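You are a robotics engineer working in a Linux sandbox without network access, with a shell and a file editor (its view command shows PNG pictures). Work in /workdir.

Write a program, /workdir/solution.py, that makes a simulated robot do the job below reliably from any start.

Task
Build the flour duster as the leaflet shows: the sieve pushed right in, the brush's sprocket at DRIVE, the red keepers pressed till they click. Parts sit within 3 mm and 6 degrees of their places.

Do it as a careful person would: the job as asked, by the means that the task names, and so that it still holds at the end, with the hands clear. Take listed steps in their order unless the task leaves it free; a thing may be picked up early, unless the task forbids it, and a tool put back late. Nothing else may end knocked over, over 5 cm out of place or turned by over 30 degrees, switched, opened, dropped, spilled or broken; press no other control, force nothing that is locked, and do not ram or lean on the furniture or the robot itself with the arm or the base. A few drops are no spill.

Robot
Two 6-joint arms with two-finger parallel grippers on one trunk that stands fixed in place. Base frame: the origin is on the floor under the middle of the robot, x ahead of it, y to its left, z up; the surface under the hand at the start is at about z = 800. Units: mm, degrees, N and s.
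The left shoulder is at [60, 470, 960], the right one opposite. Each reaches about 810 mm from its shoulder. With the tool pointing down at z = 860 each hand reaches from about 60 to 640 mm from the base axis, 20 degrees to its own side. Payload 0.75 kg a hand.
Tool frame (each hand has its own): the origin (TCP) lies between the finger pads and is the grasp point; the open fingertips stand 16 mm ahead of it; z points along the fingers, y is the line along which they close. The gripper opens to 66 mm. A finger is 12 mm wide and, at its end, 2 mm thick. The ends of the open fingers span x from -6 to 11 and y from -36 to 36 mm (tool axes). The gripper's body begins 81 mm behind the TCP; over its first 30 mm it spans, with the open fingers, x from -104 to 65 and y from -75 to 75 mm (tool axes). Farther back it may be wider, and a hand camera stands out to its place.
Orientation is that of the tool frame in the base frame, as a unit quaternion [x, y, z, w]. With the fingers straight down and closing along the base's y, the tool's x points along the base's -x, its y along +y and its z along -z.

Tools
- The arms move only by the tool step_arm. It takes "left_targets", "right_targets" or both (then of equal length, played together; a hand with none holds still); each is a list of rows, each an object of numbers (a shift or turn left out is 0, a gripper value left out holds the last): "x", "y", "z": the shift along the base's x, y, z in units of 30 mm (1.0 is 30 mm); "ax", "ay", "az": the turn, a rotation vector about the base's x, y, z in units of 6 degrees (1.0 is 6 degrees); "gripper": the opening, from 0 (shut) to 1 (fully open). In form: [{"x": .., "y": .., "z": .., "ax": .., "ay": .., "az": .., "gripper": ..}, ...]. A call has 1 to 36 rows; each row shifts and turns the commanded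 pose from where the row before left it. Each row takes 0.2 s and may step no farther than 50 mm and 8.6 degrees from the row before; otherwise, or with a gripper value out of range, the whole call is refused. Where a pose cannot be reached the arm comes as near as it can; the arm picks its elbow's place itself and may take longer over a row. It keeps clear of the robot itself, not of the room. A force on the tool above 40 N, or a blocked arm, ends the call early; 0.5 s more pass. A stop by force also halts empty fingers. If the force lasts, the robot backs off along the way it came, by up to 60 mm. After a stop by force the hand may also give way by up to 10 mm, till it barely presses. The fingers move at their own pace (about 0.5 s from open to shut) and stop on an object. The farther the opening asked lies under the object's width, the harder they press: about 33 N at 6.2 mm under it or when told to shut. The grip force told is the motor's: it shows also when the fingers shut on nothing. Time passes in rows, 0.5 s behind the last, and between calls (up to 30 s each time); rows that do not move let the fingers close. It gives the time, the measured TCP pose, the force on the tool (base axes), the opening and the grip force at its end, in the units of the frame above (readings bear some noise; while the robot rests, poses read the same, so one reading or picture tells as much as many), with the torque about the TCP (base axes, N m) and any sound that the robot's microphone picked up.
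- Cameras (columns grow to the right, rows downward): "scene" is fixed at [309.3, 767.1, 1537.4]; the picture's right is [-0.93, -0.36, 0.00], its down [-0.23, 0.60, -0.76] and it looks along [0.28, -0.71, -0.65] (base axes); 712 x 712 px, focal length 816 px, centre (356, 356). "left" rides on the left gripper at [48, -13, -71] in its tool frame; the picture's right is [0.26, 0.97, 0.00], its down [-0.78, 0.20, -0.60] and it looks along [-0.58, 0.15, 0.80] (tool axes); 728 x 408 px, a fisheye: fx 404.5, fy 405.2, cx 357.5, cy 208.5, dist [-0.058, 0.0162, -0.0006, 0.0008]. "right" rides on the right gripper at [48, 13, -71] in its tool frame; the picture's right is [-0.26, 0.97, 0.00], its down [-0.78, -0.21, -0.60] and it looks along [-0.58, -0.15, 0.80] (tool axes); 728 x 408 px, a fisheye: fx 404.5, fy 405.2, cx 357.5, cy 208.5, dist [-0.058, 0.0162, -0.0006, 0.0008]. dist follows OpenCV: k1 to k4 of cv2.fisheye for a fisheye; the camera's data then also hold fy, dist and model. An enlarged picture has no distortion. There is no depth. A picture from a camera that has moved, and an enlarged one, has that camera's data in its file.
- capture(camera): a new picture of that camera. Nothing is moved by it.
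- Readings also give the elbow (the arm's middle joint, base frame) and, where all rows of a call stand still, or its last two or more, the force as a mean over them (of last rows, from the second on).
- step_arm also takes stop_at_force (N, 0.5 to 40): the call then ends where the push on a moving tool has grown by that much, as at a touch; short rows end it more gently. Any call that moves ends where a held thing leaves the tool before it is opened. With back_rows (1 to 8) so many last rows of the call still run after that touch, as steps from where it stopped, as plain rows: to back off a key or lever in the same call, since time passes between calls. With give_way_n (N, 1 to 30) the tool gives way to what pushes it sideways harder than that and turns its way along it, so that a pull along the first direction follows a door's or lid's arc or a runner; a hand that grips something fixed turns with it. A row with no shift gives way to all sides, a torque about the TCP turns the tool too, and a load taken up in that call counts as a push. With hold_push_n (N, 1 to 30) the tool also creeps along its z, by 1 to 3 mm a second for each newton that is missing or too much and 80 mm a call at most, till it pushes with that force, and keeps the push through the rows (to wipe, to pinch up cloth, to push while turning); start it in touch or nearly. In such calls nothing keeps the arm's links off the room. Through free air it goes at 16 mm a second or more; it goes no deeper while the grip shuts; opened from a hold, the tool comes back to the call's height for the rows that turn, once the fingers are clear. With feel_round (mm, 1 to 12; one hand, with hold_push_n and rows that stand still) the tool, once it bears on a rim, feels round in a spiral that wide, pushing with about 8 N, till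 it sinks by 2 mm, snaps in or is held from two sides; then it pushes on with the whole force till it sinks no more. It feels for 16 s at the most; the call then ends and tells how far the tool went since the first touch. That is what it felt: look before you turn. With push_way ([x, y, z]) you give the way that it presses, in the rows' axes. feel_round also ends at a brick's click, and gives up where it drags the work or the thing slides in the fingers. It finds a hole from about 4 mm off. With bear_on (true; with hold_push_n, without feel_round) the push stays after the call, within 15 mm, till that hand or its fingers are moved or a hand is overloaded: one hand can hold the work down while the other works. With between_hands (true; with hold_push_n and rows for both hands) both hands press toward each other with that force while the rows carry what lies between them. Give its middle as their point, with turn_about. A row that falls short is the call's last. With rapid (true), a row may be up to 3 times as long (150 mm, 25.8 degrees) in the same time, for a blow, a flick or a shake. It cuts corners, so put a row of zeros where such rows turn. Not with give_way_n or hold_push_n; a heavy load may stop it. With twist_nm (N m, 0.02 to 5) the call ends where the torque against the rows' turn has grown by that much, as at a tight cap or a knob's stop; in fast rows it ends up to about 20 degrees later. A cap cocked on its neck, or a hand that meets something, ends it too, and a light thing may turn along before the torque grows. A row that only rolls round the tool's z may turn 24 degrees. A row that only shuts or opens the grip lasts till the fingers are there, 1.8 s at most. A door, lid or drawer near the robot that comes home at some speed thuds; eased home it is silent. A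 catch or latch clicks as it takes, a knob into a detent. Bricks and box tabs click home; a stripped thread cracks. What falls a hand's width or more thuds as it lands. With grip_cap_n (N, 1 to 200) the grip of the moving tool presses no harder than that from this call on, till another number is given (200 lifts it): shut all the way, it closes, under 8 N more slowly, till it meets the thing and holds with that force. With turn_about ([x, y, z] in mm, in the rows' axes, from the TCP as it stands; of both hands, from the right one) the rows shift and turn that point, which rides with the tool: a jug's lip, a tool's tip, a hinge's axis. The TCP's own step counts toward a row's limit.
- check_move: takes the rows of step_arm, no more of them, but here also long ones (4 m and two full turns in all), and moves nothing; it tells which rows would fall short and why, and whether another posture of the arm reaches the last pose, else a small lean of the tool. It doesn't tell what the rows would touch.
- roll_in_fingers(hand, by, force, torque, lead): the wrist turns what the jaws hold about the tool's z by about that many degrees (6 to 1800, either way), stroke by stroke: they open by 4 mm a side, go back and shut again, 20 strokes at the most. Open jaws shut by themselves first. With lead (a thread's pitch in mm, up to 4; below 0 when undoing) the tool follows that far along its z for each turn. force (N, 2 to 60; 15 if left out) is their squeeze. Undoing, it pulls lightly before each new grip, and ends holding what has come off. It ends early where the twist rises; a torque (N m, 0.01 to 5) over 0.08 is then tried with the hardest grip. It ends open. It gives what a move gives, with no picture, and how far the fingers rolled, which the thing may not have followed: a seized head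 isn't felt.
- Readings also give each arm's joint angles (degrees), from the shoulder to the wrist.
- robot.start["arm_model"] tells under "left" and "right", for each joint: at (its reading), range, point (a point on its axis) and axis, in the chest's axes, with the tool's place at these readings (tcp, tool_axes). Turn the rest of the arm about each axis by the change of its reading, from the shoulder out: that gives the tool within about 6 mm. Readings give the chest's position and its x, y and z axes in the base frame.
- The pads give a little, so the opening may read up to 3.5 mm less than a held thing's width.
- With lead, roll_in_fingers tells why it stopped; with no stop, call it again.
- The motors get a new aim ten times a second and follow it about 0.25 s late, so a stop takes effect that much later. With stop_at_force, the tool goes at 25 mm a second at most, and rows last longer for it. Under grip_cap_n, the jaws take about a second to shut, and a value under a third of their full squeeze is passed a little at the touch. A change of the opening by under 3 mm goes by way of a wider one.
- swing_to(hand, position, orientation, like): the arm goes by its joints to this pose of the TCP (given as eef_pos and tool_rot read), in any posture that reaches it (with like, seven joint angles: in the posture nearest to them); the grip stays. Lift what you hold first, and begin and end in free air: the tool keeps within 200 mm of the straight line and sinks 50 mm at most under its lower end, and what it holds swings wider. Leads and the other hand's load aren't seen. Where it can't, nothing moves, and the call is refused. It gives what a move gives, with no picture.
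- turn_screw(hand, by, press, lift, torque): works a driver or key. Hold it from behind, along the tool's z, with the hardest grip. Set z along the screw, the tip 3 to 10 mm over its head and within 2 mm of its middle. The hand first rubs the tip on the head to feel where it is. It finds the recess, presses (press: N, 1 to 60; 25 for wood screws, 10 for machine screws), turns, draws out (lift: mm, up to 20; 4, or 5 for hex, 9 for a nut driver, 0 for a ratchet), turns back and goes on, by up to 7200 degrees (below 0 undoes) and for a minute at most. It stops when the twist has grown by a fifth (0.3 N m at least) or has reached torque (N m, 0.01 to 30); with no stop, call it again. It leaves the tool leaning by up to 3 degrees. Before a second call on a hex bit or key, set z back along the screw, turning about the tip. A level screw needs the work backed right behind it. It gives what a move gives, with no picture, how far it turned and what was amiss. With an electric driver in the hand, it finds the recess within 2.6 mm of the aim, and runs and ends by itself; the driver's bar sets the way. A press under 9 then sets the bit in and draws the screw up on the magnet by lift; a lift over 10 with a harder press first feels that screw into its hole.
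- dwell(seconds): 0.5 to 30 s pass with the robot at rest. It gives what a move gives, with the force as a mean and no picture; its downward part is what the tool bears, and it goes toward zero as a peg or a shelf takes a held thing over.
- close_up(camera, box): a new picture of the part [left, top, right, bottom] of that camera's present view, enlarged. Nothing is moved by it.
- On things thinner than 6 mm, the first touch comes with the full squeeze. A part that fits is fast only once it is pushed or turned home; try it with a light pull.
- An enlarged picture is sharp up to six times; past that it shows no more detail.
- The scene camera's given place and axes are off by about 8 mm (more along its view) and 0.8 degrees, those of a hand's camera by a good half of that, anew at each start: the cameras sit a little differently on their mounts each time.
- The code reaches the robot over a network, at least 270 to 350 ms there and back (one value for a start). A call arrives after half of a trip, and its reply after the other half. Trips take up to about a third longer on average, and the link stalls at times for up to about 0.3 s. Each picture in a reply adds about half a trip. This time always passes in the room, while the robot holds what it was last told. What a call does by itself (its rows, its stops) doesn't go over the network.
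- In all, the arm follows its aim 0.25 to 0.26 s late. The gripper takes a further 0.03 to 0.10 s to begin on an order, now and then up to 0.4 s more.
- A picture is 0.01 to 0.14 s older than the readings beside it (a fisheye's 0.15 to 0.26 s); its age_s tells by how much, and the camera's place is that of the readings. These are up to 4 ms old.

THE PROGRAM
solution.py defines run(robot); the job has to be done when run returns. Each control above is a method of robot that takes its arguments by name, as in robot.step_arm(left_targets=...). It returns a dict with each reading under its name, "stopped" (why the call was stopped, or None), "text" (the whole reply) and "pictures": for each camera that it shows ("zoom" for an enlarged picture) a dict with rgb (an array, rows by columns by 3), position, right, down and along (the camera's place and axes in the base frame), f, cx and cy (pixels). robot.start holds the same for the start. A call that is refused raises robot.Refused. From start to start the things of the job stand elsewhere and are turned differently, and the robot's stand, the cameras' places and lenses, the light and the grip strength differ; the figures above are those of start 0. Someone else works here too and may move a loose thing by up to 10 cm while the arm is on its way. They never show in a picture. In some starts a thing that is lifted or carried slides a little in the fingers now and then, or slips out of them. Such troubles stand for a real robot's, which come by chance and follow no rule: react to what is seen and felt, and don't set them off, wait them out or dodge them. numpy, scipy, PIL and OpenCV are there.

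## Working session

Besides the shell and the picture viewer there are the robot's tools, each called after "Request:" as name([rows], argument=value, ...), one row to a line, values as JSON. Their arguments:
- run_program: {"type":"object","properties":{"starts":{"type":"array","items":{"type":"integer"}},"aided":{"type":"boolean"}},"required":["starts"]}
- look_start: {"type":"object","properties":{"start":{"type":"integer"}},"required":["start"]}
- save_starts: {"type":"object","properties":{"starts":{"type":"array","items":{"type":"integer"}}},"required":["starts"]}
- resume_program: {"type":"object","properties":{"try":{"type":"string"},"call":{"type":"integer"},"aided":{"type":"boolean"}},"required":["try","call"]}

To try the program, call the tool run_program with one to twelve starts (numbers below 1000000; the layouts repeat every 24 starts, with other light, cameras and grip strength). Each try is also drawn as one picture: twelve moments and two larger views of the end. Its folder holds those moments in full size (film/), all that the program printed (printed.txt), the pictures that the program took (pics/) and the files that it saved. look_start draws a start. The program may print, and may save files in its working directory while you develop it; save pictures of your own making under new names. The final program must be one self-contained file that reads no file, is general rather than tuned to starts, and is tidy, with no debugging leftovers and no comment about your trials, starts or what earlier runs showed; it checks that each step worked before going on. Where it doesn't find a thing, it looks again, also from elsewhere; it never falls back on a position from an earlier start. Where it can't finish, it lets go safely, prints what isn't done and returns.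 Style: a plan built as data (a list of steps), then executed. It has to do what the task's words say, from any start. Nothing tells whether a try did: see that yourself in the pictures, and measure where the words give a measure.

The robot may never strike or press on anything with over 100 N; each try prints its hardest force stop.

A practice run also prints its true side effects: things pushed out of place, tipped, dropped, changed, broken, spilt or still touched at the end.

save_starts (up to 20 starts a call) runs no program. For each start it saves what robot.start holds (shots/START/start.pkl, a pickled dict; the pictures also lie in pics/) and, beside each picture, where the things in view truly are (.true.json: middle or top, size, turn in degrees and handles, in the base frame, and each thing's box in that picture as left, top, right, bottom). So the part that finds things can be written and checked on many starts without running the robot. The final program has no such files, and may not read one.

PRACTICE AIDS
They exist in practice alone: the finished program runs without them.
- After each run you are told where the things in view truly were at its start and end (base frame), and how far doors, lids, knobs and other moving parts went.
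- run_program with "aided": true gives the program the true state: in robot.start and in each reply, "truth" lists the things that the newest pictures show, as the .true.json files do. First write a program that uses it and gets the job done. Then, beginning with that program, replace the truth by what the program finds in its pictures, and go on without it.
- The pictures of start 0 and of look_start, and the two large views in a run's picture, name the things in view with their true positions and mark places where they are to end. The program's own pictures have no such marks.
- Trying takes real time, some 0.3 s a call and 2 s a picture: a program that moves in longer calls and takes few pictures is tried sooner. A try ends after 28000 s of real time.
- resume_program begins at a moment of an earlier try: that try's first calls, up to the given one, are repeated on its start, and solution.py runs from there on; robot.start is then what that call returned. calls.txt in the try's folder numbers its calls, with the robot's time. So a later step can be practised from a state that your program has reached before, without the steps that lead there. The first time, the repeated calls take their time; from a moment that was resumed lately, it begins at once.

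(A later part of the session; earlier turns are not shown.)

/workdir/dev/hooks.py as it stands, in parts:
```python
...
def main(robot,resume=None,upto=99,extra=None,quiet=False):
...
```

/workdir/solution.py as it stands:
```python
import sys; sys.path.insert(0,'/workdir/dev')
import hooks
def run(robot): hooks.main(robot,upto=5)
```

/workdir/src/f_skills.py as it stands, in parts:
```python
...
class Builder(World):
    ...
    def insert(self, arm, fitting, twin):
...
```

```bash
cd /workdir; cat src/e_world.py
```

```text
from d_arm import *
# ---------------------------------------------------------------- what is where, and how the hands get there

SURE = 1.3


class Thing:
    """A part on the table. seat is its pose in the trough once it is fitted."""

    def __init__(self, name, part):
        self.name, self.part, self.pose, self.seat = name, part, None, None

    @property
    def middle(self):
        return apply(self.pose, self.part.solid.middle)

    @property
    def solid(self):
        return self.part.solid, self.pose


def around(place, radius):
    return place + radius * np.vstack([np.eye(3), -np.eye(3), unit(box(-1, 1, -1, 1, -1, 1))])


class World:
    def __init__(self, robot):
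        self.scene = SceneCamera(robot)
        self.arms = self.left, self.right = Arm(robot, 'left', 1), Arm(robot, 'right', -1)
        self.trough = Thing('trough', TROUGH)
        self.things = [self.trough] + [Thing(name, part) for name, part in (
            ('lid', LID), ('sieve', SIEVE), ('brush', BRUSH), ('keeper', KEEPER), ('keeper', KEEPER),
            ('bearing', BEARING), ('bearing', BEARING))]
        self.boards, self.fence, self.fingertips, self.front = [], [], {}, None

    # ---- room to move

    def other(self, arm):
        return self.right if arm is self.left else self.left

    def loose(self, *but):
        """The things that are known and in no hand."""
        return [thing for thing in self.things if thing.pose is not None and thing not in but
                and all(arm.load is not thing for arm in self.arms)]

    def obstacles(self, *but):
        return [thing.solid for thing in self.loose(*but)] + [(BOARD, T) for T in self.boards]

    def put(self, thing, T):
        """Notes where a thing is; what is fitted goes with the trough."""
        thing.pose = T
        if thing is self.trough:
            self.front = -T[:3, 1]
            for fitted in self.things:
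                if fitted.seat is not None:
                    fitted.pose = T @ fitted.seat

    def route(self, arm, goal, opening):
        """The lowest way to a pose that keeps clear of everything: up, across by the joints, and down."""
        start, end = arm.joints + arm.offsets, arm.backward(goal)
        rows = int(max(gap(arm.tcp, goal)[0] / 33, gap(arm.tcp, goal)[1] / 7, np.abs(end - start).max() / 8)) + 1
        sweep = [arm.forward(q) for q in np.linspace(start, end, 2 * rows + 1)]
        corners = corners_of(arm.solids(np.eye(4), opening))
        obstacles = self.obstacles()
        for height in (18, 32, 50, 75, 105, 135, 170):
            path = [arm.forward(arm.backward(shift(z=max(TABLE + height - apply(T, corners)[:, 2].min(), 0)) @ T))
                    for T in sweep]
            if all(clearance(arm.solids(T, opening), obstacles, 12) >= 12 for T in path):
                break
        rise = straight([arm.tcp, path[0]], 25) + [path[0]] if gap(arm.tcp, path[0])[0] > 3 else []
        fall = [path[-1]] + straight([path[-1], goal], 20) if gap(path[-1], goal)[0] > 3 else []
        return rise + path[2::2] + fall

    def travel(self, arm, goal, opening=None, beside_other=False):
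        if not beside_other:
            self.park(self.other(arm))
        arm.follow(self.route(arm, goal, max(opening or 0, arm.width)), opening)

    def park(self, arm):
        if gap(arm.tcp, arm.home)[0] > 40 and not arm.load:
            self.travel(arm, arm.home, beside_other=True)

    def viewpoints(self, thing, arms, place=None, distance=None, turn_by=50):
        """Tool poses from which a hand's camera sees the thing, the easiest first, as (arm, pose)."""
        place = thing.middle if place is None else place
        distance = distance or 150 + 1.05 * thing.part.solid.radius
        ranked = []
        for arm in arms:
            lens = arm.fix @ arm.lens.camera
            target = lens[:3, 3] + distance * unit(lens[:3, 2] - 0.22 * lens[:3, 1])
            rotations = [aimed(heading(place - arm.shoulder) + azimuth, tilt, roll) for azimuth, tilt, roll in itertools.product(
                np.arange(-turn_by, turn_by + 1, 25), (-10, 5, 20, 35), (-45, 0, 45))]
            poses = np.array([pose(R, place - R @ target) for R in rotations])
            costs = arm.strain(poses) + np.linalg.norm(poses[:, :3, 3] - arm.tcp[:3, 3], axis=1) / 300
            costs += np.abs(poses[:, 2, :3] @ unit(target - lens[:3, 3]) + 0.77) * 6
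            ranked += [(cost, arm, T) for cost, T in zip(costs, poses) if cost < np.inf and T[0, 3] > 200]
        hiders = [other.solid for other in self.loose(thing) if thing.seat is None or other is not self.trough]
        for _, arm, T in sorted(ranked, key=first):
            eye = apply(T, arm.lens.camera[:3, 3])
            hidden = any(solid.hides(apply(inverse(S), [place]), apply(inverse(S), eye), 6)[0] for solid, S in hiders
                         if thing is not self.trough)
            nearby = self.obstacles() + self.fence + (self.other(arm).solids() if self.other(arm).load else [])
            if not hidden and corners_of(arm.solids(T))[:, 2].min() > TABLE + 35 and clearance(arm.solids(T), nearby, 25) >= 25:
                yield arm, T

    # ---- seeing

    def picture(self, camera, points, *of):
        """A picture of some things, in which the hands and the other things count as hiding them."""
        picture = camera.zoom(points)
        picture.hiders = [thing.solid for thing in self.loose(*of)
                          if angle_between(thing.middle - camera.eye, points.mean(0) - camera.eye) < 50]
        for arm in self.arms:
            if arm is camera or gap(arm.tcp, arm.home)[0] > 40:
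                picture.hiders += [entry for entry in arm.solids()[:3 if arm.load in of else 4]
                                   if not (arm is camera and entry[0] is PALM)]
            if arm is camera and arm.load not in of:
                for solid, T in arm.solids()[:2]:
                    picture.cover(solid.pieces[:1], T)
        return picture

    def spot(self, thing, camera, place, span):
        """Looks for a thing within span of a place. Gives the rating and the pose."""
        picture = self.picture(camera, around(place, thing.part.solid.radius * 0.9 + span), thing)
        score, T = recognise(thing.part, picture, place, span)
        return score, thing.part.tidy(T)

    def grounded(self, part, T, eye):
        """A pose seen from afar, slid along the view till the part rests on the table or on a board."""
        ray = T[:3, 3] - eye
        on_board = any(np.abs(apply(inverse(board), T[:3, 3])[:2]).max() < 131 for board in self.boards)
        return pose(None, ray * (TABLE + 8 * on_board - apply(T, part.solid.corners)[:, 2].min()) / ray[2]) @ T

    def overviews(self):
        """The scene camera, then the hand cameras from above the table."""
        for arm in self.arms:
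            self.park(arm)
        yield self.scene
        for y, x, tilt in ((200, 330, 0), (-200, 330, 0), (-380, 400, 5), (400, 400, 5), (60, 300, -20), (380, 270, -25),
                           (-300, 270, -25), (130, 480, 10), (-130, 480, 10)):
            arm = self.left if y > 0 else self.right
            if not arm.load:
                self.travel(arm, pose(aimed(0, tilt), (x, y, 1050)))
                yield arm

    def leads(self, thing, picture):
        """Places in a picture where the thing may be, the likeliest first."""
        part = thing.part
        if part is TROUGH:
            places = [np.array([x, y, TABLE + 46.0]) for x in (420, 540, 660) for y in (-120, 0, 120)]
            found = [search(part, picture, place, 70, part.rotations[:30])[0] for place in places
                     if picture.shows(picture.project(place))]
        else:
            taken = [picture.project(other.middle) for other in self.loose() if other.part is part]
            found = [search(part, picture, place, 50 if part.solid.radius > 50 else 10, part.rotations[::2])[0]
                     for place in blobs(part, picture)[:12]
                     if all(norm(picture.project(place) - at) > 18 * picture.scale(place) for at in taken)]
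        return [apply(T, part.solid.middle) for _, T in sorted(found, key=first, reverse=True)[:3]]

    def survey(self, things):
        """Finds those of these things whose place is not known."""
        cameras = self.overviews()
        while missing := [thing for thing in things if thing.pose is None]:
            camera = next(cameras, None)
            if camera is None:
                raise Setback('the %s is nowhere to be seen' % missing[0].name)
            picture = camera.whole()
            for thing in missing:
                for place in self.leads(thing, picture):
                    score, T = self.spot(thing, camera, place, 0.25 * thing.part.solid.radius + 8)
                    T = self.stood(T, camera.eye) if thing is self.trough else self.grounded(thing.part, T, camera.eye)
                    if score > SURE and all(norm(T[:3, 3] - other.pose[:3, 3]) > 20
                                            for other in self.loose() if other.part is thing.part):
                        self.put(thing, T)
                        break

    def examine(self, thing):
        """Takes a close look at a thing with a hand's camera; if it is gone, it is sought anew."""
        for _ in range(3):
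            self.survey([thing])
            tried = []
            for arm, T in self.viewpoints(thing, [arm for arm in self.arms if not arm.load]):
                if all(gap(T, earlier)[1] > 35 for earlier in tried):
                    tried.append(T)
                    self.travel(arm, T)
                    score, found = self.spot(thing, arm, thing.middle, 30)
                    if score > SURE:
                        return self.put(thing, self.stood(found, arm.eye) if thing is self.trough else found)
                    if len(tried) == 2 or score < 0.9:
                        break
            thing.pose = None
        raise Setback('the %s cannot be made out' % thing.name)

    def stood(self, T, eye):
        """The trough's pose level on the table, its front on the side where it is known to be."""
        ray = apply(T, TROUGH.solid.middle) - eye
        middle = eye + ray * (TABLE + TROUGH.solid.middle[2] - eye[2]) / ray[2]
        T = flat(middle[0], middle[1], TABLE, heading(T[:, 0]))
        return T @ HALF_TURN if self.front is not None and T[:3, 1] @ self.front > 0 else T

    # ---- calibration

    def align_camera(self, arm):
        """Measures where a hand's camera sits, from its open fingers seen against the wall."""
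        for tilt in (62, 75, 50):
            self.travel(arm, pose(aimed(0, tilt), (380, 200 * arm.sign, 1080)), WIDE, beside_other=True)
            picture = arm.zoom(apply(arm.tcp, FINGER_EDGES.points))
            T, score = best_fit(FINGER_EDGES, picture, arm.tcp, (3, 3, 0.3, 0.3))
            if score > 0.5:
                arm.fix = inverse(T) @ arm.tcp @ arm.fix
                self.fingertips[arm.name] = apply(inverse(arm.fix), PAD)
                return
        raise Setback('the %s fingers cannot be made out' % arm.name)

    def measure_arms(self):
        """Looks at the trough from many sides to learn how far joints and cameras are off."""
        self.survey([self.trough])
        sightings, votes = [], 0

        def note(camera, span):
            score, T = self.spot(self.trough, camera, self.trough.middle, span)
            if score < 1.15:
                return 0
            same = gap(T, self.trough.pose)[1] < 90
            sightings.append((camera, camera.joints, inverse(camera.carrier @ camera.fix) @ (T if same else T @ HALF_TURN)))
            self.calibrate(sightings)
            return 1 if same else -1

        votes += note(self.scene, 30)
        for arm in self.arms:
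            views = [T for _, T in self.viewpoints(self.trough, [arm], turn_by=75) if arm.strain(T) < 5]
            joints, taken, good = arm.backward(np.array(views)) * (2, 1, 1, 1, 1, 0.5), [0], 0
            while good < 4 and len(taken) < 9:
                self.travel(arm, views[taken[-1]])
                vote = note(arm, 40 if good else 70)
                votes, good = votes + vote, good + abs(vote)
                taken.append(np.linalg.norm(joints[:, None] - joints[taken], axis=2).min(1).argmax())
            if good < 4:
                self.trough.pose = None
                raise Setback('the trough is not where it was')
        if self.calibrate(sightings) > 2.5:
            self.trough.pose = None
            raise Setback('the views of the trough disagree')
        if votes < 0:
            self.put(self.trough, self.trough.pose @ HALF_TURN)

    def calibrate(self, sightings):
        """Chooses the joint offsets, the cameras' fixes and the trough's pose that explain the
        sightings best. Gives the misfit that is left, in standard errors."""
        cameras, start = [*self.arms, self.scene], self.trough.pose
        doubts = np.r_[np.tile([1.5, 0.4, 0.4, 3, 1.5, 2.5], 2), np.tile([5, 5, 5, 0.25, 0.25, 0.25], 2),
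                       10, 10, 18, 0.8, 0.8, 0.8, 200, 200, 30]

        def misfits(values):
            values = values * doubts
            self.left.offsets, self.right.offsets = values[:6], values[6:12]
            for camera, fix in zip(cameras, values[12:30].reshape(3, 6)):
                camera.fix = nudge(np.eye(4), fix)
            self.put(self.trough, start @ flat(*values[30:32], 0, values[32]))
            rows = []
            for camera, joints, seen in sightings:
                carrier = camera.carrier if joints is None else camera.forward(joints + camera.offsets)
                expected = inverse(carrier @ camera.fix) @ self.trough.pose
                ray = apply(seen, TROUGH.solid.middle) - camera.lens.camera[:3, 3]
                miss = apply(expected, TROUGH.solid.middle) - apply(seen, TROUGH.solid.middle)
                depth = miss @ unit(ray)
                rows.append(np.r_[(miss - depth * unit(ray)) / (0.001 * norm(ray)), depth / (0.004 * norm(ray)),
                                  rotvec(inverse(seen) @ expected) / 0.25])
            rows += [(apply(arm.fix, self.fingertips[arm.name]) - PAD) / 0.15 for arm in self.arms]
            return np.concatenate(rows)

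        def all_misfits(values):
            return np.r_[misfits(values), values]

        values = least_squares(all_misfits, np.zeros(33), max_nfev=6).x
        values = least_squares(all_misfits, values, loss='soft_l1', f_scale=1.5, max_nfev=10).x
        return float(np.sqrt(np.mean(misfits(values) ** 2)))

    def find_parts(self):
        """Finds the boards and all parts, and fences the hands in to the area that they take up."""
        for camera in self.overviews():
            seen = boards_in(camera.whole())
            self.boards += [T for T in seen if all(gap(T, known)[0] > 150 for known in self.boards)]
            if len(self.boards) > 1:
                break
        self.survey(self.things)
        far = corners_of(self.obstacles()).max(0)
        self.fence = [(Solid([box(620, 1000, 0, 200, 0, 300)], step=40), shift(0, far[1] + 45, TABLE))]
```

```bash
cd /workdir; cat src/f_skills.py src/g_main.py
```

```text
from e_world import *
# ---------------------------------------------------------------- handling the parts

# seat: the part's pose in the trough. way: offsets from the seat, in the trough's axes: where the hand looks,
# where the part is lined up, and the pushes that follow. watched: the other hand's camera does the looking.
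Fitting = collections.namedtuple('Fitting', 'part seat way watched', defaults=[False])
Move = collections.namedtuple('Move', 'arm grip goal')

WORK = (385.0, 50.0, -146.0)
NEAR_EDGE = 250.0


class Builder(World):
    def __init__(self, robot, fittings):
        super().__init__(robot)
        self.fittings, self.work, self.reserved = fittings, flat(*WORK[:2], TABLE, WORK[2]), []

    # ---- choosing grips and places

    def holder(self, thing):
        return next((arm for arm in self.arms if arm.load is thing), None)

    def assembly(self, fitting):
        """The trough and all that is in it by the time of a fitting, in the trough's frame."""
        earlier = itertools.takewhile(lambda other: other is not fitting, self.fittings)
        return [(TROUGH.solid, np.eye(4))] + [(other.part.solid, other.seat) for other in earlier]

    def enters(self, fitting, twin, grip):
        """Whether the hand has room to put a part in with this grip, and to let go."""
        end = shift(*np.maximum(fitting.way[-1], 0) * Z) @ fitting.seat @ twin @ grip.pose
        return clearance(hand_at(end, grip.width + 3), self.assembly(fitting), 0.5) >= 0.5

    def has_room(self, thing, T, grip, margin):
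        """Whether the open hand has room round a thing that lies at T."""
        hand = hand_at(T @ grip.pose, grip.opening)
        return (corners_of(hand)[:, 2].min() > TABLE + 0.5
                and clearance(hand, [(thing.part.solid, T)] + [(BOARD, S) for S in self.boards] + self.fence, 0.5) >= 0.5
                and clearance(hand, [other.solid for other in self.loose(thing)], margin) >= margin)

    def moves(self, thing, goals, costs, margin):
        """Moves that take a thing to one of these poses, the easiest first."""
        holder, ranked = self.holder(thing), []
        for arm in [holder] if holder else self.arms:
            grips = [Grip(inverse(arm.hold), arm.width + 1.5, min(arm.width + 10, WIDE), 0)] if holder else thing.part.grips
            poses = np.array([grip.pose for grip in grips])
            taking = np.zeros(1) if holder else arm.strain(thing.pose @ poses) + [grip.cost for grip in grips]
            usable = np.flatnonzero(taking < np.inf)
            total = taking[usable] + arm.strain(goals[:, None] @ poses[usable]) + costs[:, None]
            for column, index in enumerate(usable):
                rows = np.argsort(total[:, column])[:400]
                ranked += [(total[row, column], arm, grips[index], row) for row in rows if total[row, column] < np.inf]
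        takes = {}
        for _, arm, grip, row in sorted(ranked, key=first):
            if id(grip) not in takes:
                takes[id(grip)] = bool(holder) or self.has_room(thing, thing.pose, grip, margin)
            if takes[id(grip)]:
                yield Move(arm, grip, row)

    def move_in(self, thing, fitting):
        """A move that fits the thing straight away, if there is one. Its goal is the twin to be used."""
        twins = thing.part.twins
        seats = np.array([self.trough.pose @ fitting.seat @ twin for twin in twins])
        return next((move._replace(goal=twins[move.goal]) for move in self.moves(thing, seats, np.zeros(len(seats)), 2)
                     if self.enters(fitting, twins[move.goal], move.grip)), None)

    def onward(self, part, places, fitting):
        """How much trouble it will be to fit a part from each of these poses."""
        trouble = np.full(len(places), np.inf)
        upright = np.array([grip.pose for grip in part.grips if grip.pose[2, 2] < -0.6 and grip.cost < 5][::3])
        final = [(grip, twin) for grip in part.grips if grip.pose[2, 2] < -0.6 for twin in part.twins]
        for arm in self.arms:
            strains = arm.strain(np.array([self.work @ fitting.seat @ twin @ grip.pose for grip, twin in final]))
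            ranked = sorted(zip(strains + [grip.cost for grip, _ in final], final), key=first)
            good = list(itertools.islice(((cost, grip.pose) for cost, (grip, twin) in ranked
                                          if cost < np.inf and self.enters(fitting, twin, grip)), 5))
            if good:
                far = np.linalg.norm(places[:, :2, 3] - arm.shoulder[:2], axis=1) / 100
                direct = (arm.strain(places[:, None] @ np.array([T for _, T in good])) + [cost for cost, _ in good]).min(1)
                trouble = np.min([trouble, direct, 16 + far + arm.strain(places[:, None] @ upright).min(1), 45 + 3 * far], 0)
        return trouble

    def move_aside(self, thing, fitting):
        """A move that sets the thing down out of the way, where it is easier to fit from."""
        part, others = thing.part, self.obstacles(thing) + self.reserved
        extent = corners_of(self.obstacles(thing))
        probe = Solid([box(-20, 20, -20, 20, 0, 20)], step=10)
        spots = [np.array([x, y, TABLE]) for x in range(300, 640, 35) for y in range(-420, 520, 35)
                 if y < extent[:, 1].max() and clearance([(probe, shift(x, y, TABLE))], others, 25) >= 25]
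        rests = part.rests if thing.pose[2, 2] < 0.6 else part.rests[:1]
        lying = [pose(R, (*-(R @ part.solid.middle)[:2], -(part.solid.corners @ R[2]).min()))
                 for R in turns(rests, 15, 180 if len(part.twins) > len(rests) else 360)]
        places = np.array([shift(*spot) @ T for spot in spots for T in lying])
        places = places[(places[:, 0, :3] @ part.solid.corners.T).min(1) + places[:, 0, 3] > NEAR_EDGE + 15]
        costs = self.onward(part, places, fitting) + np.linalg.norm(places[:, :3, 3] - thing.pose[:3, 3], axis=1) / 150
        costs += 3 * (np.abs(places[:, 2, 1]) > 0.9)
        free = {}
        for margin in (5, 0.5):
            for move in self.moves(thing, places, costs, margin):
                if move.goal not in free:
                    free[move.goal] = clearance([(part.solid, places[move.goal])], others, 28) >= 28
                if free[move.goal] and self.has_room(thing, places[move.goal], move.grip, 8):
                    return move._replace(goal=places[move.goal])
        raise Setback('no hand can take the %s' % thing.name)

    # ---- taking and setting down

    def refine(self, thing, camera, place=None, radius=None):
        """Measures a thing that is known within a few millimetres. Gives the rating and the pose."""
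        place = thing.middle if place is None else place
        picture = self.picture(camera, around(place, radius or thing.part.solid.radius + 10), thing)
        doubt = (2.5, 3, 4, 4) if thing.part.solid.radius < 50 else (3, 3, 1.5, 1.5)
        score, T = track(thing.part, picture, thing.pose, doubt)
        return score, thing.part.tidy(T)

    def take(self, thing, arm, grip):
        self.travel(arm, thing.pose @ grip.pose @ shift(z=-38), grip.opening)
        score, T = self.refine(thing, arm)
        if score < 1.1 or gap(T @ grip.pose, thing.pose @ grip.pose)[0] > 9:
            raise Setback('the %s is not where it was' % thing.name)
        self.put(thing, T)
        target = T @ grip.pose
        arm.go(target @ shift(z=-20))
        arm.settle(target @ shift(z=-20), 0.8, 3)
        arm.go(target, pace=7)
        arm.settle(target, 0.8, 1.0, 3)
        miss = inverse(arm.tcp) @ target
        miss[1, 3] = 0
        arm.jaws(0)
        if not -4.5 < arm.width - grip.width < 2.5:
            self.release(arm, grip.opening)
            raise Setback('the fingers missed the %s' % thing.name)
        arm.load, arm.hold = thing, miss @ inverse(grip.pose)

    def lift(self, arm):
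        arm.go(shift(z=22) @ arm.tcp)

    def release(self, arm, opening, back=35):
        """Opens the fingers and draws them back."""
        if arm.load:
            self.put(arm.load, arm.tcp @ arm.hold)
        arm.load = None
        arm.jaws(opening)
        arm.go(arm.tcp @ shift(z=-back))

    def measure_hold(self, arm, picture):
        """Measures how the thing lies in the fingers now."""
        thing = arm.load
        doubt = (2, 3, 5, 5) if thing.part.solid.radius < 50 else (3, 3, 3, 2)
        T, edges = best_fit(thing.part.solid, picture, arm.tcp @ arm.hold, doubt)
        if edges < 0.3:
            T, edges = max([(T, edges)] + [best_fit(thing.part.solid, picture, arm.tcp @ shift(z=16) @ turn(Y, angle) @ shift(z=-16) @ arm.hold, 2 * np.array(doubt))
                                           for angle in (-30, -15, 0, 15, 30)], key=lambda found: found[1])
        thing.pose = thing.part.tidy(T)
        arm.hold = inverse(arm.tcp) @ thing.pose
        return edges

    def set_down(self, arm, place):
        thing = arm.load
        self.travel(arm, shift(z=18) @ place @ inverse(arm.hold))
        self.measure_hold(arm, self.picture(arm, around(apply(arm.tcp @ arm.hold, thing.part.solid.middle), thing.part.solid.radius + 10), thing))
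        target = place @ inverse(arm.hold)
        if arm.strain(shift(z=2) @ target) == np.inf:
            raise Setback('the %s has shifted in the fingers' % thing.name)
        arm.settle(shift(z=10) @ target, 2, 3, 3)
        arm.go(shift(z=-1) @ target, pace=4)
        arm.go(shift(z=min(target[2, 3] - 1 - arm.tcp[2, 3], 0)) @ arm.tcp, pace=4)
        self.release(arm, arm.width + 12)

    def put_aside(self, thing, fitting):
        move = self.move_aside(thing, fitting)
        if not move.arm.load:
            self.take(thing, move.arm, move.grip)
            self.lift(move.arm)
        self.set_down(move.arm, move.goal)

    # ---- bringing the trough within reach

    def haul_path(self, goals):
        """Trough poses from where it stands to one of these (x, y, heading), clear of the boards and of most parts."""
        start = np.array([*self.trough.pose[:2, 3], heading(self.trough.pose[:, 0])])
        obstacles = [(apply(T, solid.skin[::len(solid.skin) // 70 + 1])[:, :2], solid is BOARD)
                     for solid, T in self.obstacles(self.trough) if all(T is not thing.pose or thing.seat is None for thing in self.things)]
        chance, best = np.random.default_rng(0), (np.inf,)
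        for trial in range(500):
            goal = np.array(goals[trial % len(goals)], float)
            goal[2] = start[2] + wrap(goal[2] - start[2])
            via = start + (goal - start) * np.r_[[chance.uniform(0.3, 1)] * 2, chance.uniform(0, 1)]
            via += chance.normal(size=3) * (15, 30, 25) * chance.uniform(0, 1) * min(norm(goal - start) / 150, 1)
            length = sum(np.hypot(norm(leg[:2]), 2.2 * leg[2]) for leg in (via - start, goal - via))
            legs = [np.linspace(a, b, int(np.hypot(norm((b - a)[:2]), 2.2 * (b - a)[2]) / 12) + 2)[1:] for a, b in ((start, via), (via, goal))]
            path = np.vstack(legs)
            c, s = np.cos(np.radians(path[:, 2:])), np.sin(np.radians(path[:, 2:]))
            reach = 120 * np.abs(c[:, 0]) + 60 * np.abs(s[:, 0])
            cost = length / 100 + norm(goal[:2] - WORK[:2]) / 12
            cost += np.maximum(NEAR_EDGE - 5 - path[:, 0] + reach, 0).max() + np.maximum(path[:, 0] + reach - 780, 0).mean()
            for points, board in obstacles:
                dx, dy = points[:, 0] - path[:, :1], points[:, 1] - path[:, 1:2]
                apart = np.maximum(np.abs(dx * c + dy * s) - 120, np.abs(dy * c - dx * s) - 60).min(1)
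                cost += (np.maximum(16 - apart, 0) ** 2).sum() / 100 if board else 2.0 * (apart.min() < 14)
            best = min(best, (cost, trial, path))
        return [flat(x, y, TABLE, yaw) for x, y, yaw in best[2]]

    def stroke(self, path):
        """The grip that takes the trough farthest along a path, as a move whose goal is that much of the path."""
        poses, ranked = np.array([self.trough.pose] + path), []
        for arm in self.arms:
            strains = arm.strain(poses[:, None] @ np.array([grip.pose for grip in TROUGH.grips]))
            for grip, strain in zip(TROUGH.grips, strains.T):
                steps = int(np.cumprod(strain < np.inf).sum()) - 1
                steps = min(steps, 7 if grip.cost > 2 else 14 if grip.cost else steps)
                if steps > 0:
                    ranked.append((strain[0] + strain[:steps + 1].mean() + 2 * grip.cost - 0.7 * steps, Move(arm, grip, path[:steps])))
        for _, move in sorted(ranked, key=first):
            if self.has_room(self.trough, self.trough.pose, move.grip, 1):
                return move
        raise Setback('no hand can take the trough')

    def bring_trough(self):
        """Slides the trough to where both hands reach it, after clearing its way and the room before its front."""
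        goals = [(WORK[0] + dx, WORK[1] + dy, WORK[2]) for dx in (-10, 0, 15) for dy in (-30, -15, 0, 15, 30)]
        for _ in range(16):
            path = self.haul_path(goals)
            self.work, goals = path[-1], [(*path[-1][:2, 3], WORK[2])]
            arrived = gap(self.trough.pose, self.work)[0] < 12 and gap(self.trough.pose, self.work)[1] < 5
            outline = Solid([box(-120, 120, -60, 60, 0, 88)], step=10)
            self.reserved = [(outline, T) for T in path[::-2]] + [(Solid([box(-90, 90, -165, 0, 0, 88)], step=10), self.work)]
            in_way = [thing for thing in self.loose(self.trough)
                      if thing.seat is None and clearance([thing.solid], self.reserved, 12) < 12]
            held = [arm.load for arm in self.arms if arm.load]
            if held or in_way:
                thing = (held or sorted(in_way, key=lambda thing: thing.pose[0, 3]))[0]
                if not held:
                    self.examine(thing)
                if held or clearance([thing.solid], self.reserved, 12) < 12:
                    self.put_aside(thing, next(fitting for fitting in self.fittings if fitting.part is thing.part))
            elif arrived:
                self.work = self.trough.pose
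                return
            else:
                arm, grip, stretch = self.stroke(path)
                self.take(self.trough, arm, grip)
                try:
                    arm.follow([T @ grip.pose for T in stretch])
                finally:
                    self.release(arm, grip.opening)
                self.examine(self.trough)
        raise Setback('the trough does not come')

    # ---- fitting

    def line_up(self, arm, fitting):
        """Measures the held thing and the trough in one picture."""
        thing, camera = arm.load, arm
        thing.pose = arm.tcp @ arm.hold
        if fitting.watched:
            camera = self.other(arm)
            view = next(self.viewpoints(self.trough, [camera], apply(self.trough.pose, (0, 0, 75)), 270), None)
            self.travel(*view, beside_other=True)
        points = around(thing.middle - 15 * Z, thing.part.solid.radius + 30)
        picture = self.picture(camera, points, thing, self.trough)
        hiders = picture.hiders
        picture.hiders = hiders + [self.trough.solid]
        held = self.measure_hold(arm, picture)
        picture.hiders = hiders + [thing.solid]
        T, edges = best_fit(TROUGH.solid, picture, self.trough.pose, (3, 3, 0.5, 1.2))
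        if edges < 0.25 or held < 0.25:
            raise Setback('the %s and the trough cannot be made out' % thing.name)
        self.put(self.trough, T)

    def insert(self, arm, fitting, twin):
        thing = arm.load

        def tool_at(offset):
            return self.trough.pose @ shift(*offset) @ fitting.seat @ twin @ inverse(arm.hold)

        hover, ready, *pushes = fitting.way
        self.travel(arm, tool_at(hover))
        arm.settle(tool_at(hover), 2, 3, 3)
        self.line_up(arm, fitting)
        if not self.enters(fitting, twin, Grip(inverse(arm.hold), arm.width, 0, 0)) or arm.strain(tool_at(ready)) == np.inf:
            raise Setback('the %s has shifted in the fingers' % thing.name)
        arm.settle(tool_at(hover), 1.5, 3, 3)
        arm.go(tool_at(ready), pace=5)
        arm.settle(tool_at(ready), 0.4, 1.2)
        start = arm.tcp
        for offset in pushes:
            target = pose(start[:3, :3], start[:3, 3] + tool_at(offset)[:3, 3] - tool_at(ready)[:3, 3])
            way = unit(target[:3, 3] - arm.tcp[:3, 3])
            arm.go(target, pace=4, pressing=True)
            if (target[:3, 3] - arm.tcp[:3, 3]) @ way > 7:
                arm.go(start, tool_at(hover), pace=6)
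                raise Setback('the %s does not go in' % thing.name)
        arm.relax()
        self.release(arm, arm.width + 5, 50)
        thing.seat = fitting.seat @ twin
        self.put(self.trough, self.trough.pose)

    def fit(self, fitting):
        """Takes a part, if need be by way of the table, and puts it in."""
        spare = [thing for thing in self.things if thing.part is fitting.part and thing.seat is None]
        self.survey(spare)
        thing = max(spare, key=lambda thing: thing.pose[1, 3] + 1000 * bool(self.holder(thing)))
        for _ in range(5):
            if not self.holder(thing):
                self.examine(thing)
            move = self.move_in(thing, fitting)
            if move:
                if not move.arm.load:
                    self.take(thing, move.arm, move.grip)
                    self.lift(move.arm)
                return self.insert(move.arm, fitting, move.goal)
            self.put_aside(thing, fitting)
        raise Setback('the %s cannot be brought into a good grip' % thing.name)

    def recover(self):
        """After a setback: notes what has left the fingers and takes empty hands out of touch."""
        for arm in self.arms:
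            arm.send([{'x': 0.0}])
            if arm.load and arm.width < 1.5:
                thing, arm.load = arm.load, None
                thing.pose = self.grounded(thing.part, arm.tcp @ arm.hold, arm.tcp[:3, 3] + 1e4 * Z)
            elif arm.load:
                arm.load.pose = arm.tcp @ arm.hold

    def stand_clear(self):
        for arm in self.arms:
            self.park(arm)
from f_skills import *
# ---------------------------------------------------------------- the plan

SIEVE_IN = Fitting(SIEVE, shift(0, -23.3, 26.5), [(0, -86, 6), (0, -70, 1.5), (0, -48, 0.8), (0, 3, 0.8)])
BEARINGS_IN = [Fitting(BEARING, shift(x, 0, 42.3), [(0, 0, 57), (0, 0, 49), (0, 0, 36), (0, 0, -2)]) for x in (-94, 94)]
BRUSH_IN = Fitting(BRUSH, shift(0, 0, 56.3), [(0, 0, 62), (0, 0, 42), (0, 0, 30)], True)
KEEPERS_IN = [Fitting(KEEPER, shift(x, 0, 60.5), [(0, 0, 39), (0, 0, 31), (0, 0, 18), (0, 0, -4)]) for x in (-94, 94)]
LID_ON = Fitting(LID, shift(0, 0, 80), [(0, 0, 24), (0, 0, 12), (0, 0, -3)], True)
FITTINGS = [SIEVE_IN, *BEARINGS_IN, BRUSH_IN, *KEEPERS_IN, LID_ON]

PLAN = [
    ('align the left camera', lambda job: job.align_camera(job.left)),
    ('align the right camera', lambda job: job.align_camera(job.right)),
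    ('measure the arms', lambda job: job.measure_arms()),
    ('find the parts', lambda job: job.find_parts()),
    ('bring the trough within reach', lambda job: job.bring_trough()),
    ('push the sieve in', lambda job: job.fit(SIEVE_IN)),
    ('seat the bearing opposite DRIVE', lambda job: job.fit(BEARINGS_IN[0])),
    ('seat the bearing at DRIVE', lambda job: job.fit(BEARINGS_IN[1])),
    ('lay the brush in', lambda job: job.fit(BRUSH_IN)),
    ('click in the keeper opposite DRIVE', lambda job: job.fit(KEEPERS_IN[0])),
    ('click in the keeper at DRIVE', lambda job: job.fit(KEEPERS_IN[1])),
    ('put the lid on', lambda job: job.fit(LID_ON)),
    ('take the hands away', lambda job: job.stand_clear()),
]


def carry_out(job, name, step, tries=6):
    for _ in range(tries):
        try:
            step(job)
            return True
        except Setback as setback:
            print('%s: %s' % (name, setback))
            job.recover()
    return False


def run(robot):
    job = Builder(robot, FITTINGS)
    for done, (name, step) in enumerate(PLAN):
        if not carry_out(job, name, step):
            print('Not done: ' + ', '.join(name for name, _ in PLAN[done:]))
            return
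    print('The flour duster is built.')
```

```bash
cd /workdir; cat dev/hooks.py; cat dev/mv.py; ls runs dev
```

```text
"""dev harness: logging, checkpoints, resume. solution.py = `from hooks import run` + settings"""
import os
os.environ['OMP_NUM_THREADS']=os.environ['OPENBLAS_NUM_THREADS']='1'
import sys,pickle,time,traceback,shutil,io,glob,builtins
if not os.path.exists('src'): shutil.copytree('/workdir/src','src',ignore=shutil.ignore_patterns('__pycache__'))
sys.path.insert(0,os.path.abspath('src'))
import g_main,f_skills,e_world,d_arm,c_vision,b_models
from g_main import *
cv2.setNumThreads(1)
np.set_printoptions(precision=1,suppress=True,linewidth=200)
LOG=open('trace.txt','w',buffering=1);S=type('S',(),{})();S.n=0;S.t=0;S.truth=[];S.pic=0;S.last=None
def say(*a): print('[%d %.0fs]'%(S.n,S.t),*a,file=LOG)
NAMES={id(v):k for k,v in vars(b_models).items() if isinstance(v,(Part,Solid))}
NAMES.update({id(v.solid):k+'.solid' for k,v in vars(b_models).items() if isinstance(v,Part)})
class Robot:
    def __init__(s,r): s.r=r;s.start=r.start;s.Refused=r.Refused;s.f=open('moves.pkl','wb')
    def __getattr__(s,name):
        def call(**k):
            r=getattr(s.r,name)(**k);S.n+=1;S.t=r.get('time_s',S.t)
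            if 'pictures' in r and r.get('truth') is not None and r['pictures']: S.truth=r['truth']
            if r.get('stopped'): say('STOPPED',r['stopped'])
            snd=[l for l in r['text'].split('\n') if 'sound' in l.lower() or 'click' in l or 'thud' in l]
            if snd: say('SOUND',snd)
            pickle.dump((S.n,name,k,{a:b for a,b in r.items() if a!='pictures'}),s.f);s.f.flush()
            return r
        return call
def vec(T): return np.r_[T[:3,3],rotvec(T)]
def where(T): return '(%.1f %.1f %.1f y%.1f t%.1f)'%(*(T[:3,3]-(0,0,800)),heading(T[:,0]),angle_between(T[:3,2],Z))
TN={'trough':'trough','sieve':'drawer','bearing':'shaft bearing','keeper':'keeper','brush':'roller','lid':'duster lid'}
OFF={'trough':(0,0,44),'brush':(5,0,0),'sieve':(0,0,7),'lid':(0,0,16)}
def err(name,part,T):
    c=apply(T,OFF.get(name,part.solid.middle));ts=[t for t in S.truth if t['name'].endswith(TN[name])]
    if not ts: return ''
    t=min(ts,key=lambda t:norm(t['centre']-c));per=360/len(part.twins)
    return 'err %s y%.0f tilt %s'%(c-t['centre'],(heading(T[:,0])-t['yaw']+per/2)%per-per/2,t.get('tilt'))
def shot(picture,items,tag):
    S.pic+=1;os.makedirs('fits',exist_ok=True);im=picture.rgb[:,:,::-1].copy()
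    for solid,T in items:
        for a in outline(solid,picture,T,500)[1]: cv2.circle(im,tuple(np.round((a-.5)*8).astype(int)),7,(255,255,0),-1,cv2.LINE_AA,3)
    name='fits/%03d_%s'%(S.n,tag);cv2.imwrite(name+'.jpg',im,[1,88])
    pickle.dump(dict(rgb=cv2.imencode('.png',picture.rgb)[1],camera=picture.camera,focal=picture.focal,centre=picture.centre,fisheye=picture.fisheye,covered=cv2.imencode('.png',picture.covered)[1],
        hiders=[(NAMES.get(id(s)) or 'FINGERS[%d]'%FINGERS.index(s),T) for s,T in picture.hiders],items=[(NAMES[id(s)],T) for s,T in items]),open(name+'.pkl','wb'))
def wrap_(cls,name,after=None,before=None):
    if not hasattr(cls,name): return
    f=getattr(cls,name)
    def g(*a,**k):
        if before: before(*a,**k)
        t=time.process_time();r=f(*a,**k)
        if after: S.dt=time.process_time()-t;after(r,*a,**k)
        return r
    setattr(cls,name,g)
def keep(r,*a,**k): S.last=r
wrap_(World,'picture',keep)
def seen(tag):
    def f(r,job,thing,cam,*a,**k):
        say(tag,thing.name,cam.name,'%.2f'%r[0],where(r[1]),err(thing.name,thing.part,r[1]),'%.1fs'%S.dt);shot(S.last,[(thing.part.solid,r[1])],tag+'_'+thing.name)
    return f
wrap_(World,'spot',seen('spot'));wrap_(Builder,'refine',seen('refine'))
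wrap_(World,'calibrate',lambda r,job,s:say('calib %.2f'%r,job.left.offsets,job.right.offsets,where(job.trough.pose),'%.1fs'%S.dt))
wrap_(World,'align_camera',lambda r,job,arm:say('fix',arm.name,vec(arm.fix)))
def hb(job,arm,*a,**k): S.hold=arm.hold
def ha(r,job,arm,p,*a,**k):
    say('hold',arm.load.name,'%.2f'%r,'w%.1f'%arm.width,'moved',np.r_[apply(arm.hold@inverse(S.hold),PAD)-PAD,rotvec(arm.hold@inverse(S.hold))],err(arm.load.name,arm.load.part,arm.load.pose));shot(p,[arm.load.solid],'hold_'+arm.load.name)
wrap_(Builder,'measure_hold',ha,hb)
def lb(job,*a,**k): S.tr=job.trough.pose
def la(r,job,arm,f,*a,**k):
    say('line_up trough moved',vec(inverse(S.tr@f.seat)@job.trough.pose@f.seat),err('trough',TROUGH,job.trough.pose));shot(S.last,[job.trough.solid],'lineup')
wrap_(Builder,'line_up',la,lb)
def sb(arm,*a,**k): S.n0=S.n
wrap_(Arm,'settle',lambda r,arm,T,*a,**k:S.n>S.n0 and say('  settle',S.n-S.n0,vec(shift(z=-16)@inverse(arm.tcp)@T@shift(z=16)),a),sb)
def fa(r,arm,path,*a,**k):
    if k.get('pressing'): say('  push lag',path[-1][:3,3]-arm.tcp[:3,3],'F',arm.reply[arm.name+'_contact_force'],'w',arm.width)
wrap_(Arm,'follow',fa)
def tk(job,thing,arm,g): say('take',thing.name,arm.name,'w%.0f'%g.width,'pad',apply(g.pose,PAD),'tilt %.0f'%angle_between((thing.pose@g.pose)[:3,2],-Z),'q',arm.backward(thing.pose@g.pose).round())
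wrap_(Builder,'take',lambda r,job,thing,arm,g:say('  took w',arm.width),tk)
wrap_(Builder,'set_down',None,lambda job,arm,T:say('set_down',arm.load.name,where(T),'q',arm.backward(T@inverse(arm.hold)).round()))
wrap_(Builder,'move_aside',lambda r,*a:say('move_aside %.1fs'%S.dt))
wrap_(Builder,'stroke',lambda r,job,path:say('stroke',len(r.goal),'of',len(path),'to',where(r.goal[-1]),'goal',where(path[-1])))
wrap_(Builder,'insert',None,lambda job,arm,f,tw:say('insert',arm.load.name,'q',arm.backward(job.trough.pose@f.seat@tw@inverse(arm.hold)).round()))
class Pk(pickle.Pickler):
    def persistent_id(s,o):
        if isinstance(o,Robot): return 'robot'
        if o is FITTINGS: return 'FITTINGS'
        if isinstance(o,Fitting): return 'FITTINGS[%d]'%[id(f) for f in FITTINGS].index(id(o))
        if isinstance(o,Picture): return ('lens',o.camera,dict(rgb=np.zeros((*o.size[::-1],3),np.uint8)[:0].tolist(),size=o.size,f=o.focal[0],fy=o.focal[1],cx=o.centre[0],cy=o.centre[1],dist=o.fisheye,model='fisheye' if o.fisheye is not None else None))
        return NAMES.get(id(o)) if isinstance(o,(Part,Solid)) else None
class Un(pickle.Unpickler):
    def persistent_load(s,k):
        if k=='robot': return S.robot
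        if k[0]=='lens': return Picture({**k[2],'rgb':np.zeros((*k[2]['size'][::-1],3),np.uint8)},k[1])
        return eval(k)
def checkpoint(job,i): Pk(open('ck_%d.pkl'%i,'wb')).dump((job,S.n));say('== step',i,PLAN[i][0] if i<len(PLAN) else 'end')
def printed(*a):
    say('PRINT',*a)
    if not S.quiet: builtins.print(*a)
g_main.print=f_skills.print=e_world.print=printed
def main(robot,resume=None,upto=99,extra=None,quiet=False):
    S.robot=robot=Robot(robot);i0=0;S.quiet=quiet
    try:
        if resume:
            d,i0=resume;job,S.n=Un(open('/workdir/runs/%s/ck_%d.pkl'%(d,i0),'rb')).load()
        else: job=Builder(robot,FITTINGS)
        for i,(name,step) in list(enumerate(PLAN))[i0:upto]:
            checkpoint(job,i)
            if not carry_out(job,name,step):
                printed('Not done:',name)
                if hasattr(job,'give_up'): job.give_up()
                break
        else: checkpoint(job,i+1) if upto>i0 else 0
        if extra: extra(job)
    except Exception:
        say(traceback.format_exc());print(traceback.format_exc()[-500:])
    say('cpu %.0f'%time.process_time())
import pickle,sys,numpy as np
def moves(d):
    f=open('/workdir/runs/%s/moves.pkl'%d,'rb');o=[]
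    while True:
        try:o.append(pickle.load(f))
        except EOFError: return o
if __name__=='__main__':
    a,b=int(sys.argv[2]),int(sys.argv[3])
    for n,name,k,r in moves(sys.argv[1]):
        if a<=n<=b and name=='step_arm':
            h='left' if 'left_targets' in k else 'right';rows=k[h+'_targets']
            d=np.sum([[x.get(c,0) for c in('x','y','z','ax','ay','az')] for x in rows],0)*[30,30,30,6,6,6]
            print(n,h[0],len(rows),d.round(1),r[h+'_eef_pos'],'F',r[h+'_contact_force'],'M',r[h+'_torque'],'w',r[h+'_width'],r['stopped'] or '',*[(q,v) for q,v in r.items() if 'sound' in q])
dev:
D_cal.pkl
D_finger.pkl
D_hzoom_bearing.pkl
D_hzoom_drawer.pkl
D_hzoom_dusterlid.pkl
D_hzoom_keeper.pkl
D_hzoom_roller.pkl
D_hzoom_trough.pkl
D_park.pkl
D_szoom_bearing.pkl
D_szoom_drawer.pkl
D_szoom_dusterlid.pkl
D_szoom_keeper.pkl
D_szoom_roller.pkl
D_szoom_trough.pkl
V_bearing.pkl
V_keeper.pkl
__pycache__
base.py
cad.py
calposes.pkl
data.py
hooks.py
layouts.pkl
lid.txt
mv.py
nu.py
parts.py
shapes.py
t1.py
t10.py
t11.py
t12.py
t13.py
t14.py
t15.py
t16.py
t17.py
t18.py
t19.py
t2.py
t20.py
t21.py
t22.py
t23.py
t24.py
t25.py
t26.py
t27.py
t3.py
t4.py
t5.py
t6.py
t7.py
t8.py
t9.py
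tviews.pkl
util.py

runs:
003_start1
004_start0
004_start2
004_start4
004_start5
005_start10
006_start10
007_start10
008_start21
009_start21
010_start21
011_start11
011_start15
011_start22
011_start5
012_start0
012_start12
012_start13
012_start16
012_start17
012_start18
012_start19
012_start2
012_start20
012_start3
012_start4
012_start9
013_start10
013_start2
013_start5
014_start10
014_start13
014_start2
```

```bash
cd /workdir; cat > dev/stub.sh <<'EOF'
#!/bin/bash
# usage: stub.sh 'args to hooks.main'
cat > /workdir/solution.py <<EOT
import sys
sys.path.insert(0,'/workdir/dev')
import hooks
def run(robot): hooks.main(robot,$1)
EOT
EOF
chmod +x dev/stub.sh; dev/stub.sh "resume=('014_start13',5),upto=6"; tail -30 runs/014_start13/trace.txt; ls runs/014_start13; tail -3 runs/014_start13/calls.txt
```

```text
[60 148s] refine bearing left 2.22 (484.5 76.4 1.1 y60.2 t0.1) err [-1.4  0.4  1.2] y0 tilt 0 0.4s
[67 157s]   settle 6 [ 0.5  0.2  1.5 -0.1  0.   0. ] (0.8, 3)
[71 163s]   settle 3 [-0.4  0.1  0.   0.  -0.3 -0.2] (0.8, 1.0, 3)
[72 164s]   took w 14.4
[73 166s] set_down bearing (440.0 315.0 0.0 y75.0 t0.0) q [-23.  18. 118.   4.  30. -11.]
[75 169s] hold bearing 0.61 w14.3 moved [ 0.2  0.   1.7  0.1  2.6 -0.2] err [-0.9 -0.2  1.6] y0 tilt 1
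[76 172s]   settle 1 [-0.2  0.1  0.  -0.1 -0.2 -0.2] (2, 3, 3)
[80 179s] stroke 7 of 28 to (592.5 30.6 0.0 y-94.9 t0.0) goal (385.0 50.0 0.0 y-146.0 t0.0)
[80 179s] take trough left w8 pad [-94.  20.  79.] tilt 53 q [-40.  58.  43.  50.  50. -72.]
[82 184s] refine trough left 1.65 (663.0 27.8 1.1 y-81.4 t0.1) err [-2.9  0.7  1.1] y-0 tilt 0 0.3s
[88 192s]   settle 5 [-0.4 -0.1  0.7  0.  -0.3 -0. ] (0.8, 3)
[90 195s]   settle 1 [ 0.1  0.8 -0.3 -0.2  0.   0.1] (0.8, 1.0, 3)
[91 196s]   took w 8.2
[96 205s] spot trough left 1.60 (640.3 36.3 0.0 y-73.5 t0.1) err [-0.8  0.3  0. ] y-1 tilt 0 1.1s
[96 205s] stroke 27 of 27 to (385.0 50.0 0.0 y-146.0 t0.0) goal (385.0 50.0 0.0 y-146.0 t0.0)
[96 205s] take trough left w62 pad [-40.   0.  79.] tilt 53 q [ -24.   55.   49.  -53.   49. -104.]
[98 214s] refine trough left 1.75 (639.5 37.1 -0.1 y-73.3 t0.6) err [-1.9  1.3 -0.1] y-0 tilt 0 0.3s
[101 218s]   settle 2 [ 0.  -0.5 -0.7  0.   0.2  0.1] (0.8, 3)
[103 221s]   settle 1 [-0.1  0.6  0.1 -0.4 -0.  -0.1] (0.8, 1.0, 3)
[104 223s]   took w 61.9
[109 237s] spot trough left 1.80 (402.8 55.1 0.0 y-139.6 t0.3) err [-1.   0.2  0. ] y-1 tilt 0 1.3s
[109 237s] stroke 3 of 3 to (385.0 50.0 0.0 y-146.0 t0.0) goal (385.0 50.0 0.0 y-146.0 t0.0)
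[109 237s] take trough right w62 pad [40.  0. 79.] tilt 23 q [ 61.  37.  70. -10.  52.  25.]
[112 245s] refine trough right 1.49 (401.8 55.8 -0.9 y-139.5 t0.3) err [-2.4  0.7 -0.9] y-0 tilt 0 0.4s
[116 251s]   settle 3 [ 0.  -0.3 -2.   0.  -0.2 -0. ] (0.8, 3)
[120 256s]   settle 3 [ 0.4 -0.2 -0.4  0.3 -0.1  0.2] (0.8, 1.0, 3)
[121 257s]   took w 61.9
[126 264s] spot trough right 1.49 (395.4 47.6 -1.5 y-145.6 t0.4) err [-0.9  0.6 -1.5] y-1 tilt 0 1.5s
[126 264s] == step 5 push the sieve in
[126 264s] cpu 70
calls.txt
ck_0.pkl
ck_1.pkl
ck_2.pkl
ck_3.pkl
ck_4.pkl
ck_5.pkl
film
film.png
fits
moves.pkl
pics
printed.txt
solution.py
src
trace.txt
124 261.7 s step_arm
125 263.6 s step_arm
126 263.9 s close_up
```

Request:
resume_program(try="014_start13", call=126, aided=true)

```text
start 13: the program ran to its end; ended at 356 s after 55 calls; force stops 0; side effects: none; picture: runs/015_start13/film.png
truly, at the start (base frame, mm): flour duster trough middle [666.0, 27.0, 844.0], turned -81.0 degrees; sieve drawer middle [708.0, 380.0, 824.0], turned 96.0 degrees; shaft bearing middle [484.0, 145.0, 809.0], turned -90.0 degrees; shaft bearing middle [486.0, 76.0, 809.0], turned 60.0 degrees; brush roller middle [536.0, -263.0, 833.0], turned -89.0 degrees; duster lid middle [663.0, -313.0, 824.0], turned -83.0 degrees; bearing keeper middle [449.0, 418.0, 813.0], turned -151.0 degrees; bearing keeper middle [540.0, 300.0, 821.0], turned -33.0 degrees; green parts board middle [640.0, 320.0, 808.0], turned -90.0 degrees
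truly, at the end (base frame, mm): flour duster trough middle [401.0, 53.0, 844.0], turned -145.0 degrees; sieve drawer middle [384.0, 75.0, 837.0], turned -143.0 degrees; shaft bearing middle [442.0, 245.0, 809.0], turned -121.0 degrees; shaft bearing middle [442.0, 314.0, 809.0], turned 75.0 degrees; brush roller middle [536.0, -263.0, 833.0], turned -89.0 degrees; duster lid middle [663.0, -313.0, 824.0], turned -83.0 degrees; bearing keeper middle [449.0, 418.0, 813.0], turned -151.0 degrees; bearing keeper middle [540.0, 300.0, 821.0], turned -33.0 degrees; green parts board middle [640.0, 320.0, 808.0], turned -90.0 degrees; green fittings board middle [610.0, -257.0, 818.0], turned -89.0 degrees
truly, parts that move: dial turns from 0 (shut) to 355 (open) degrees: 0 at the start, 0 to 0 on the way, 0 at the end
```

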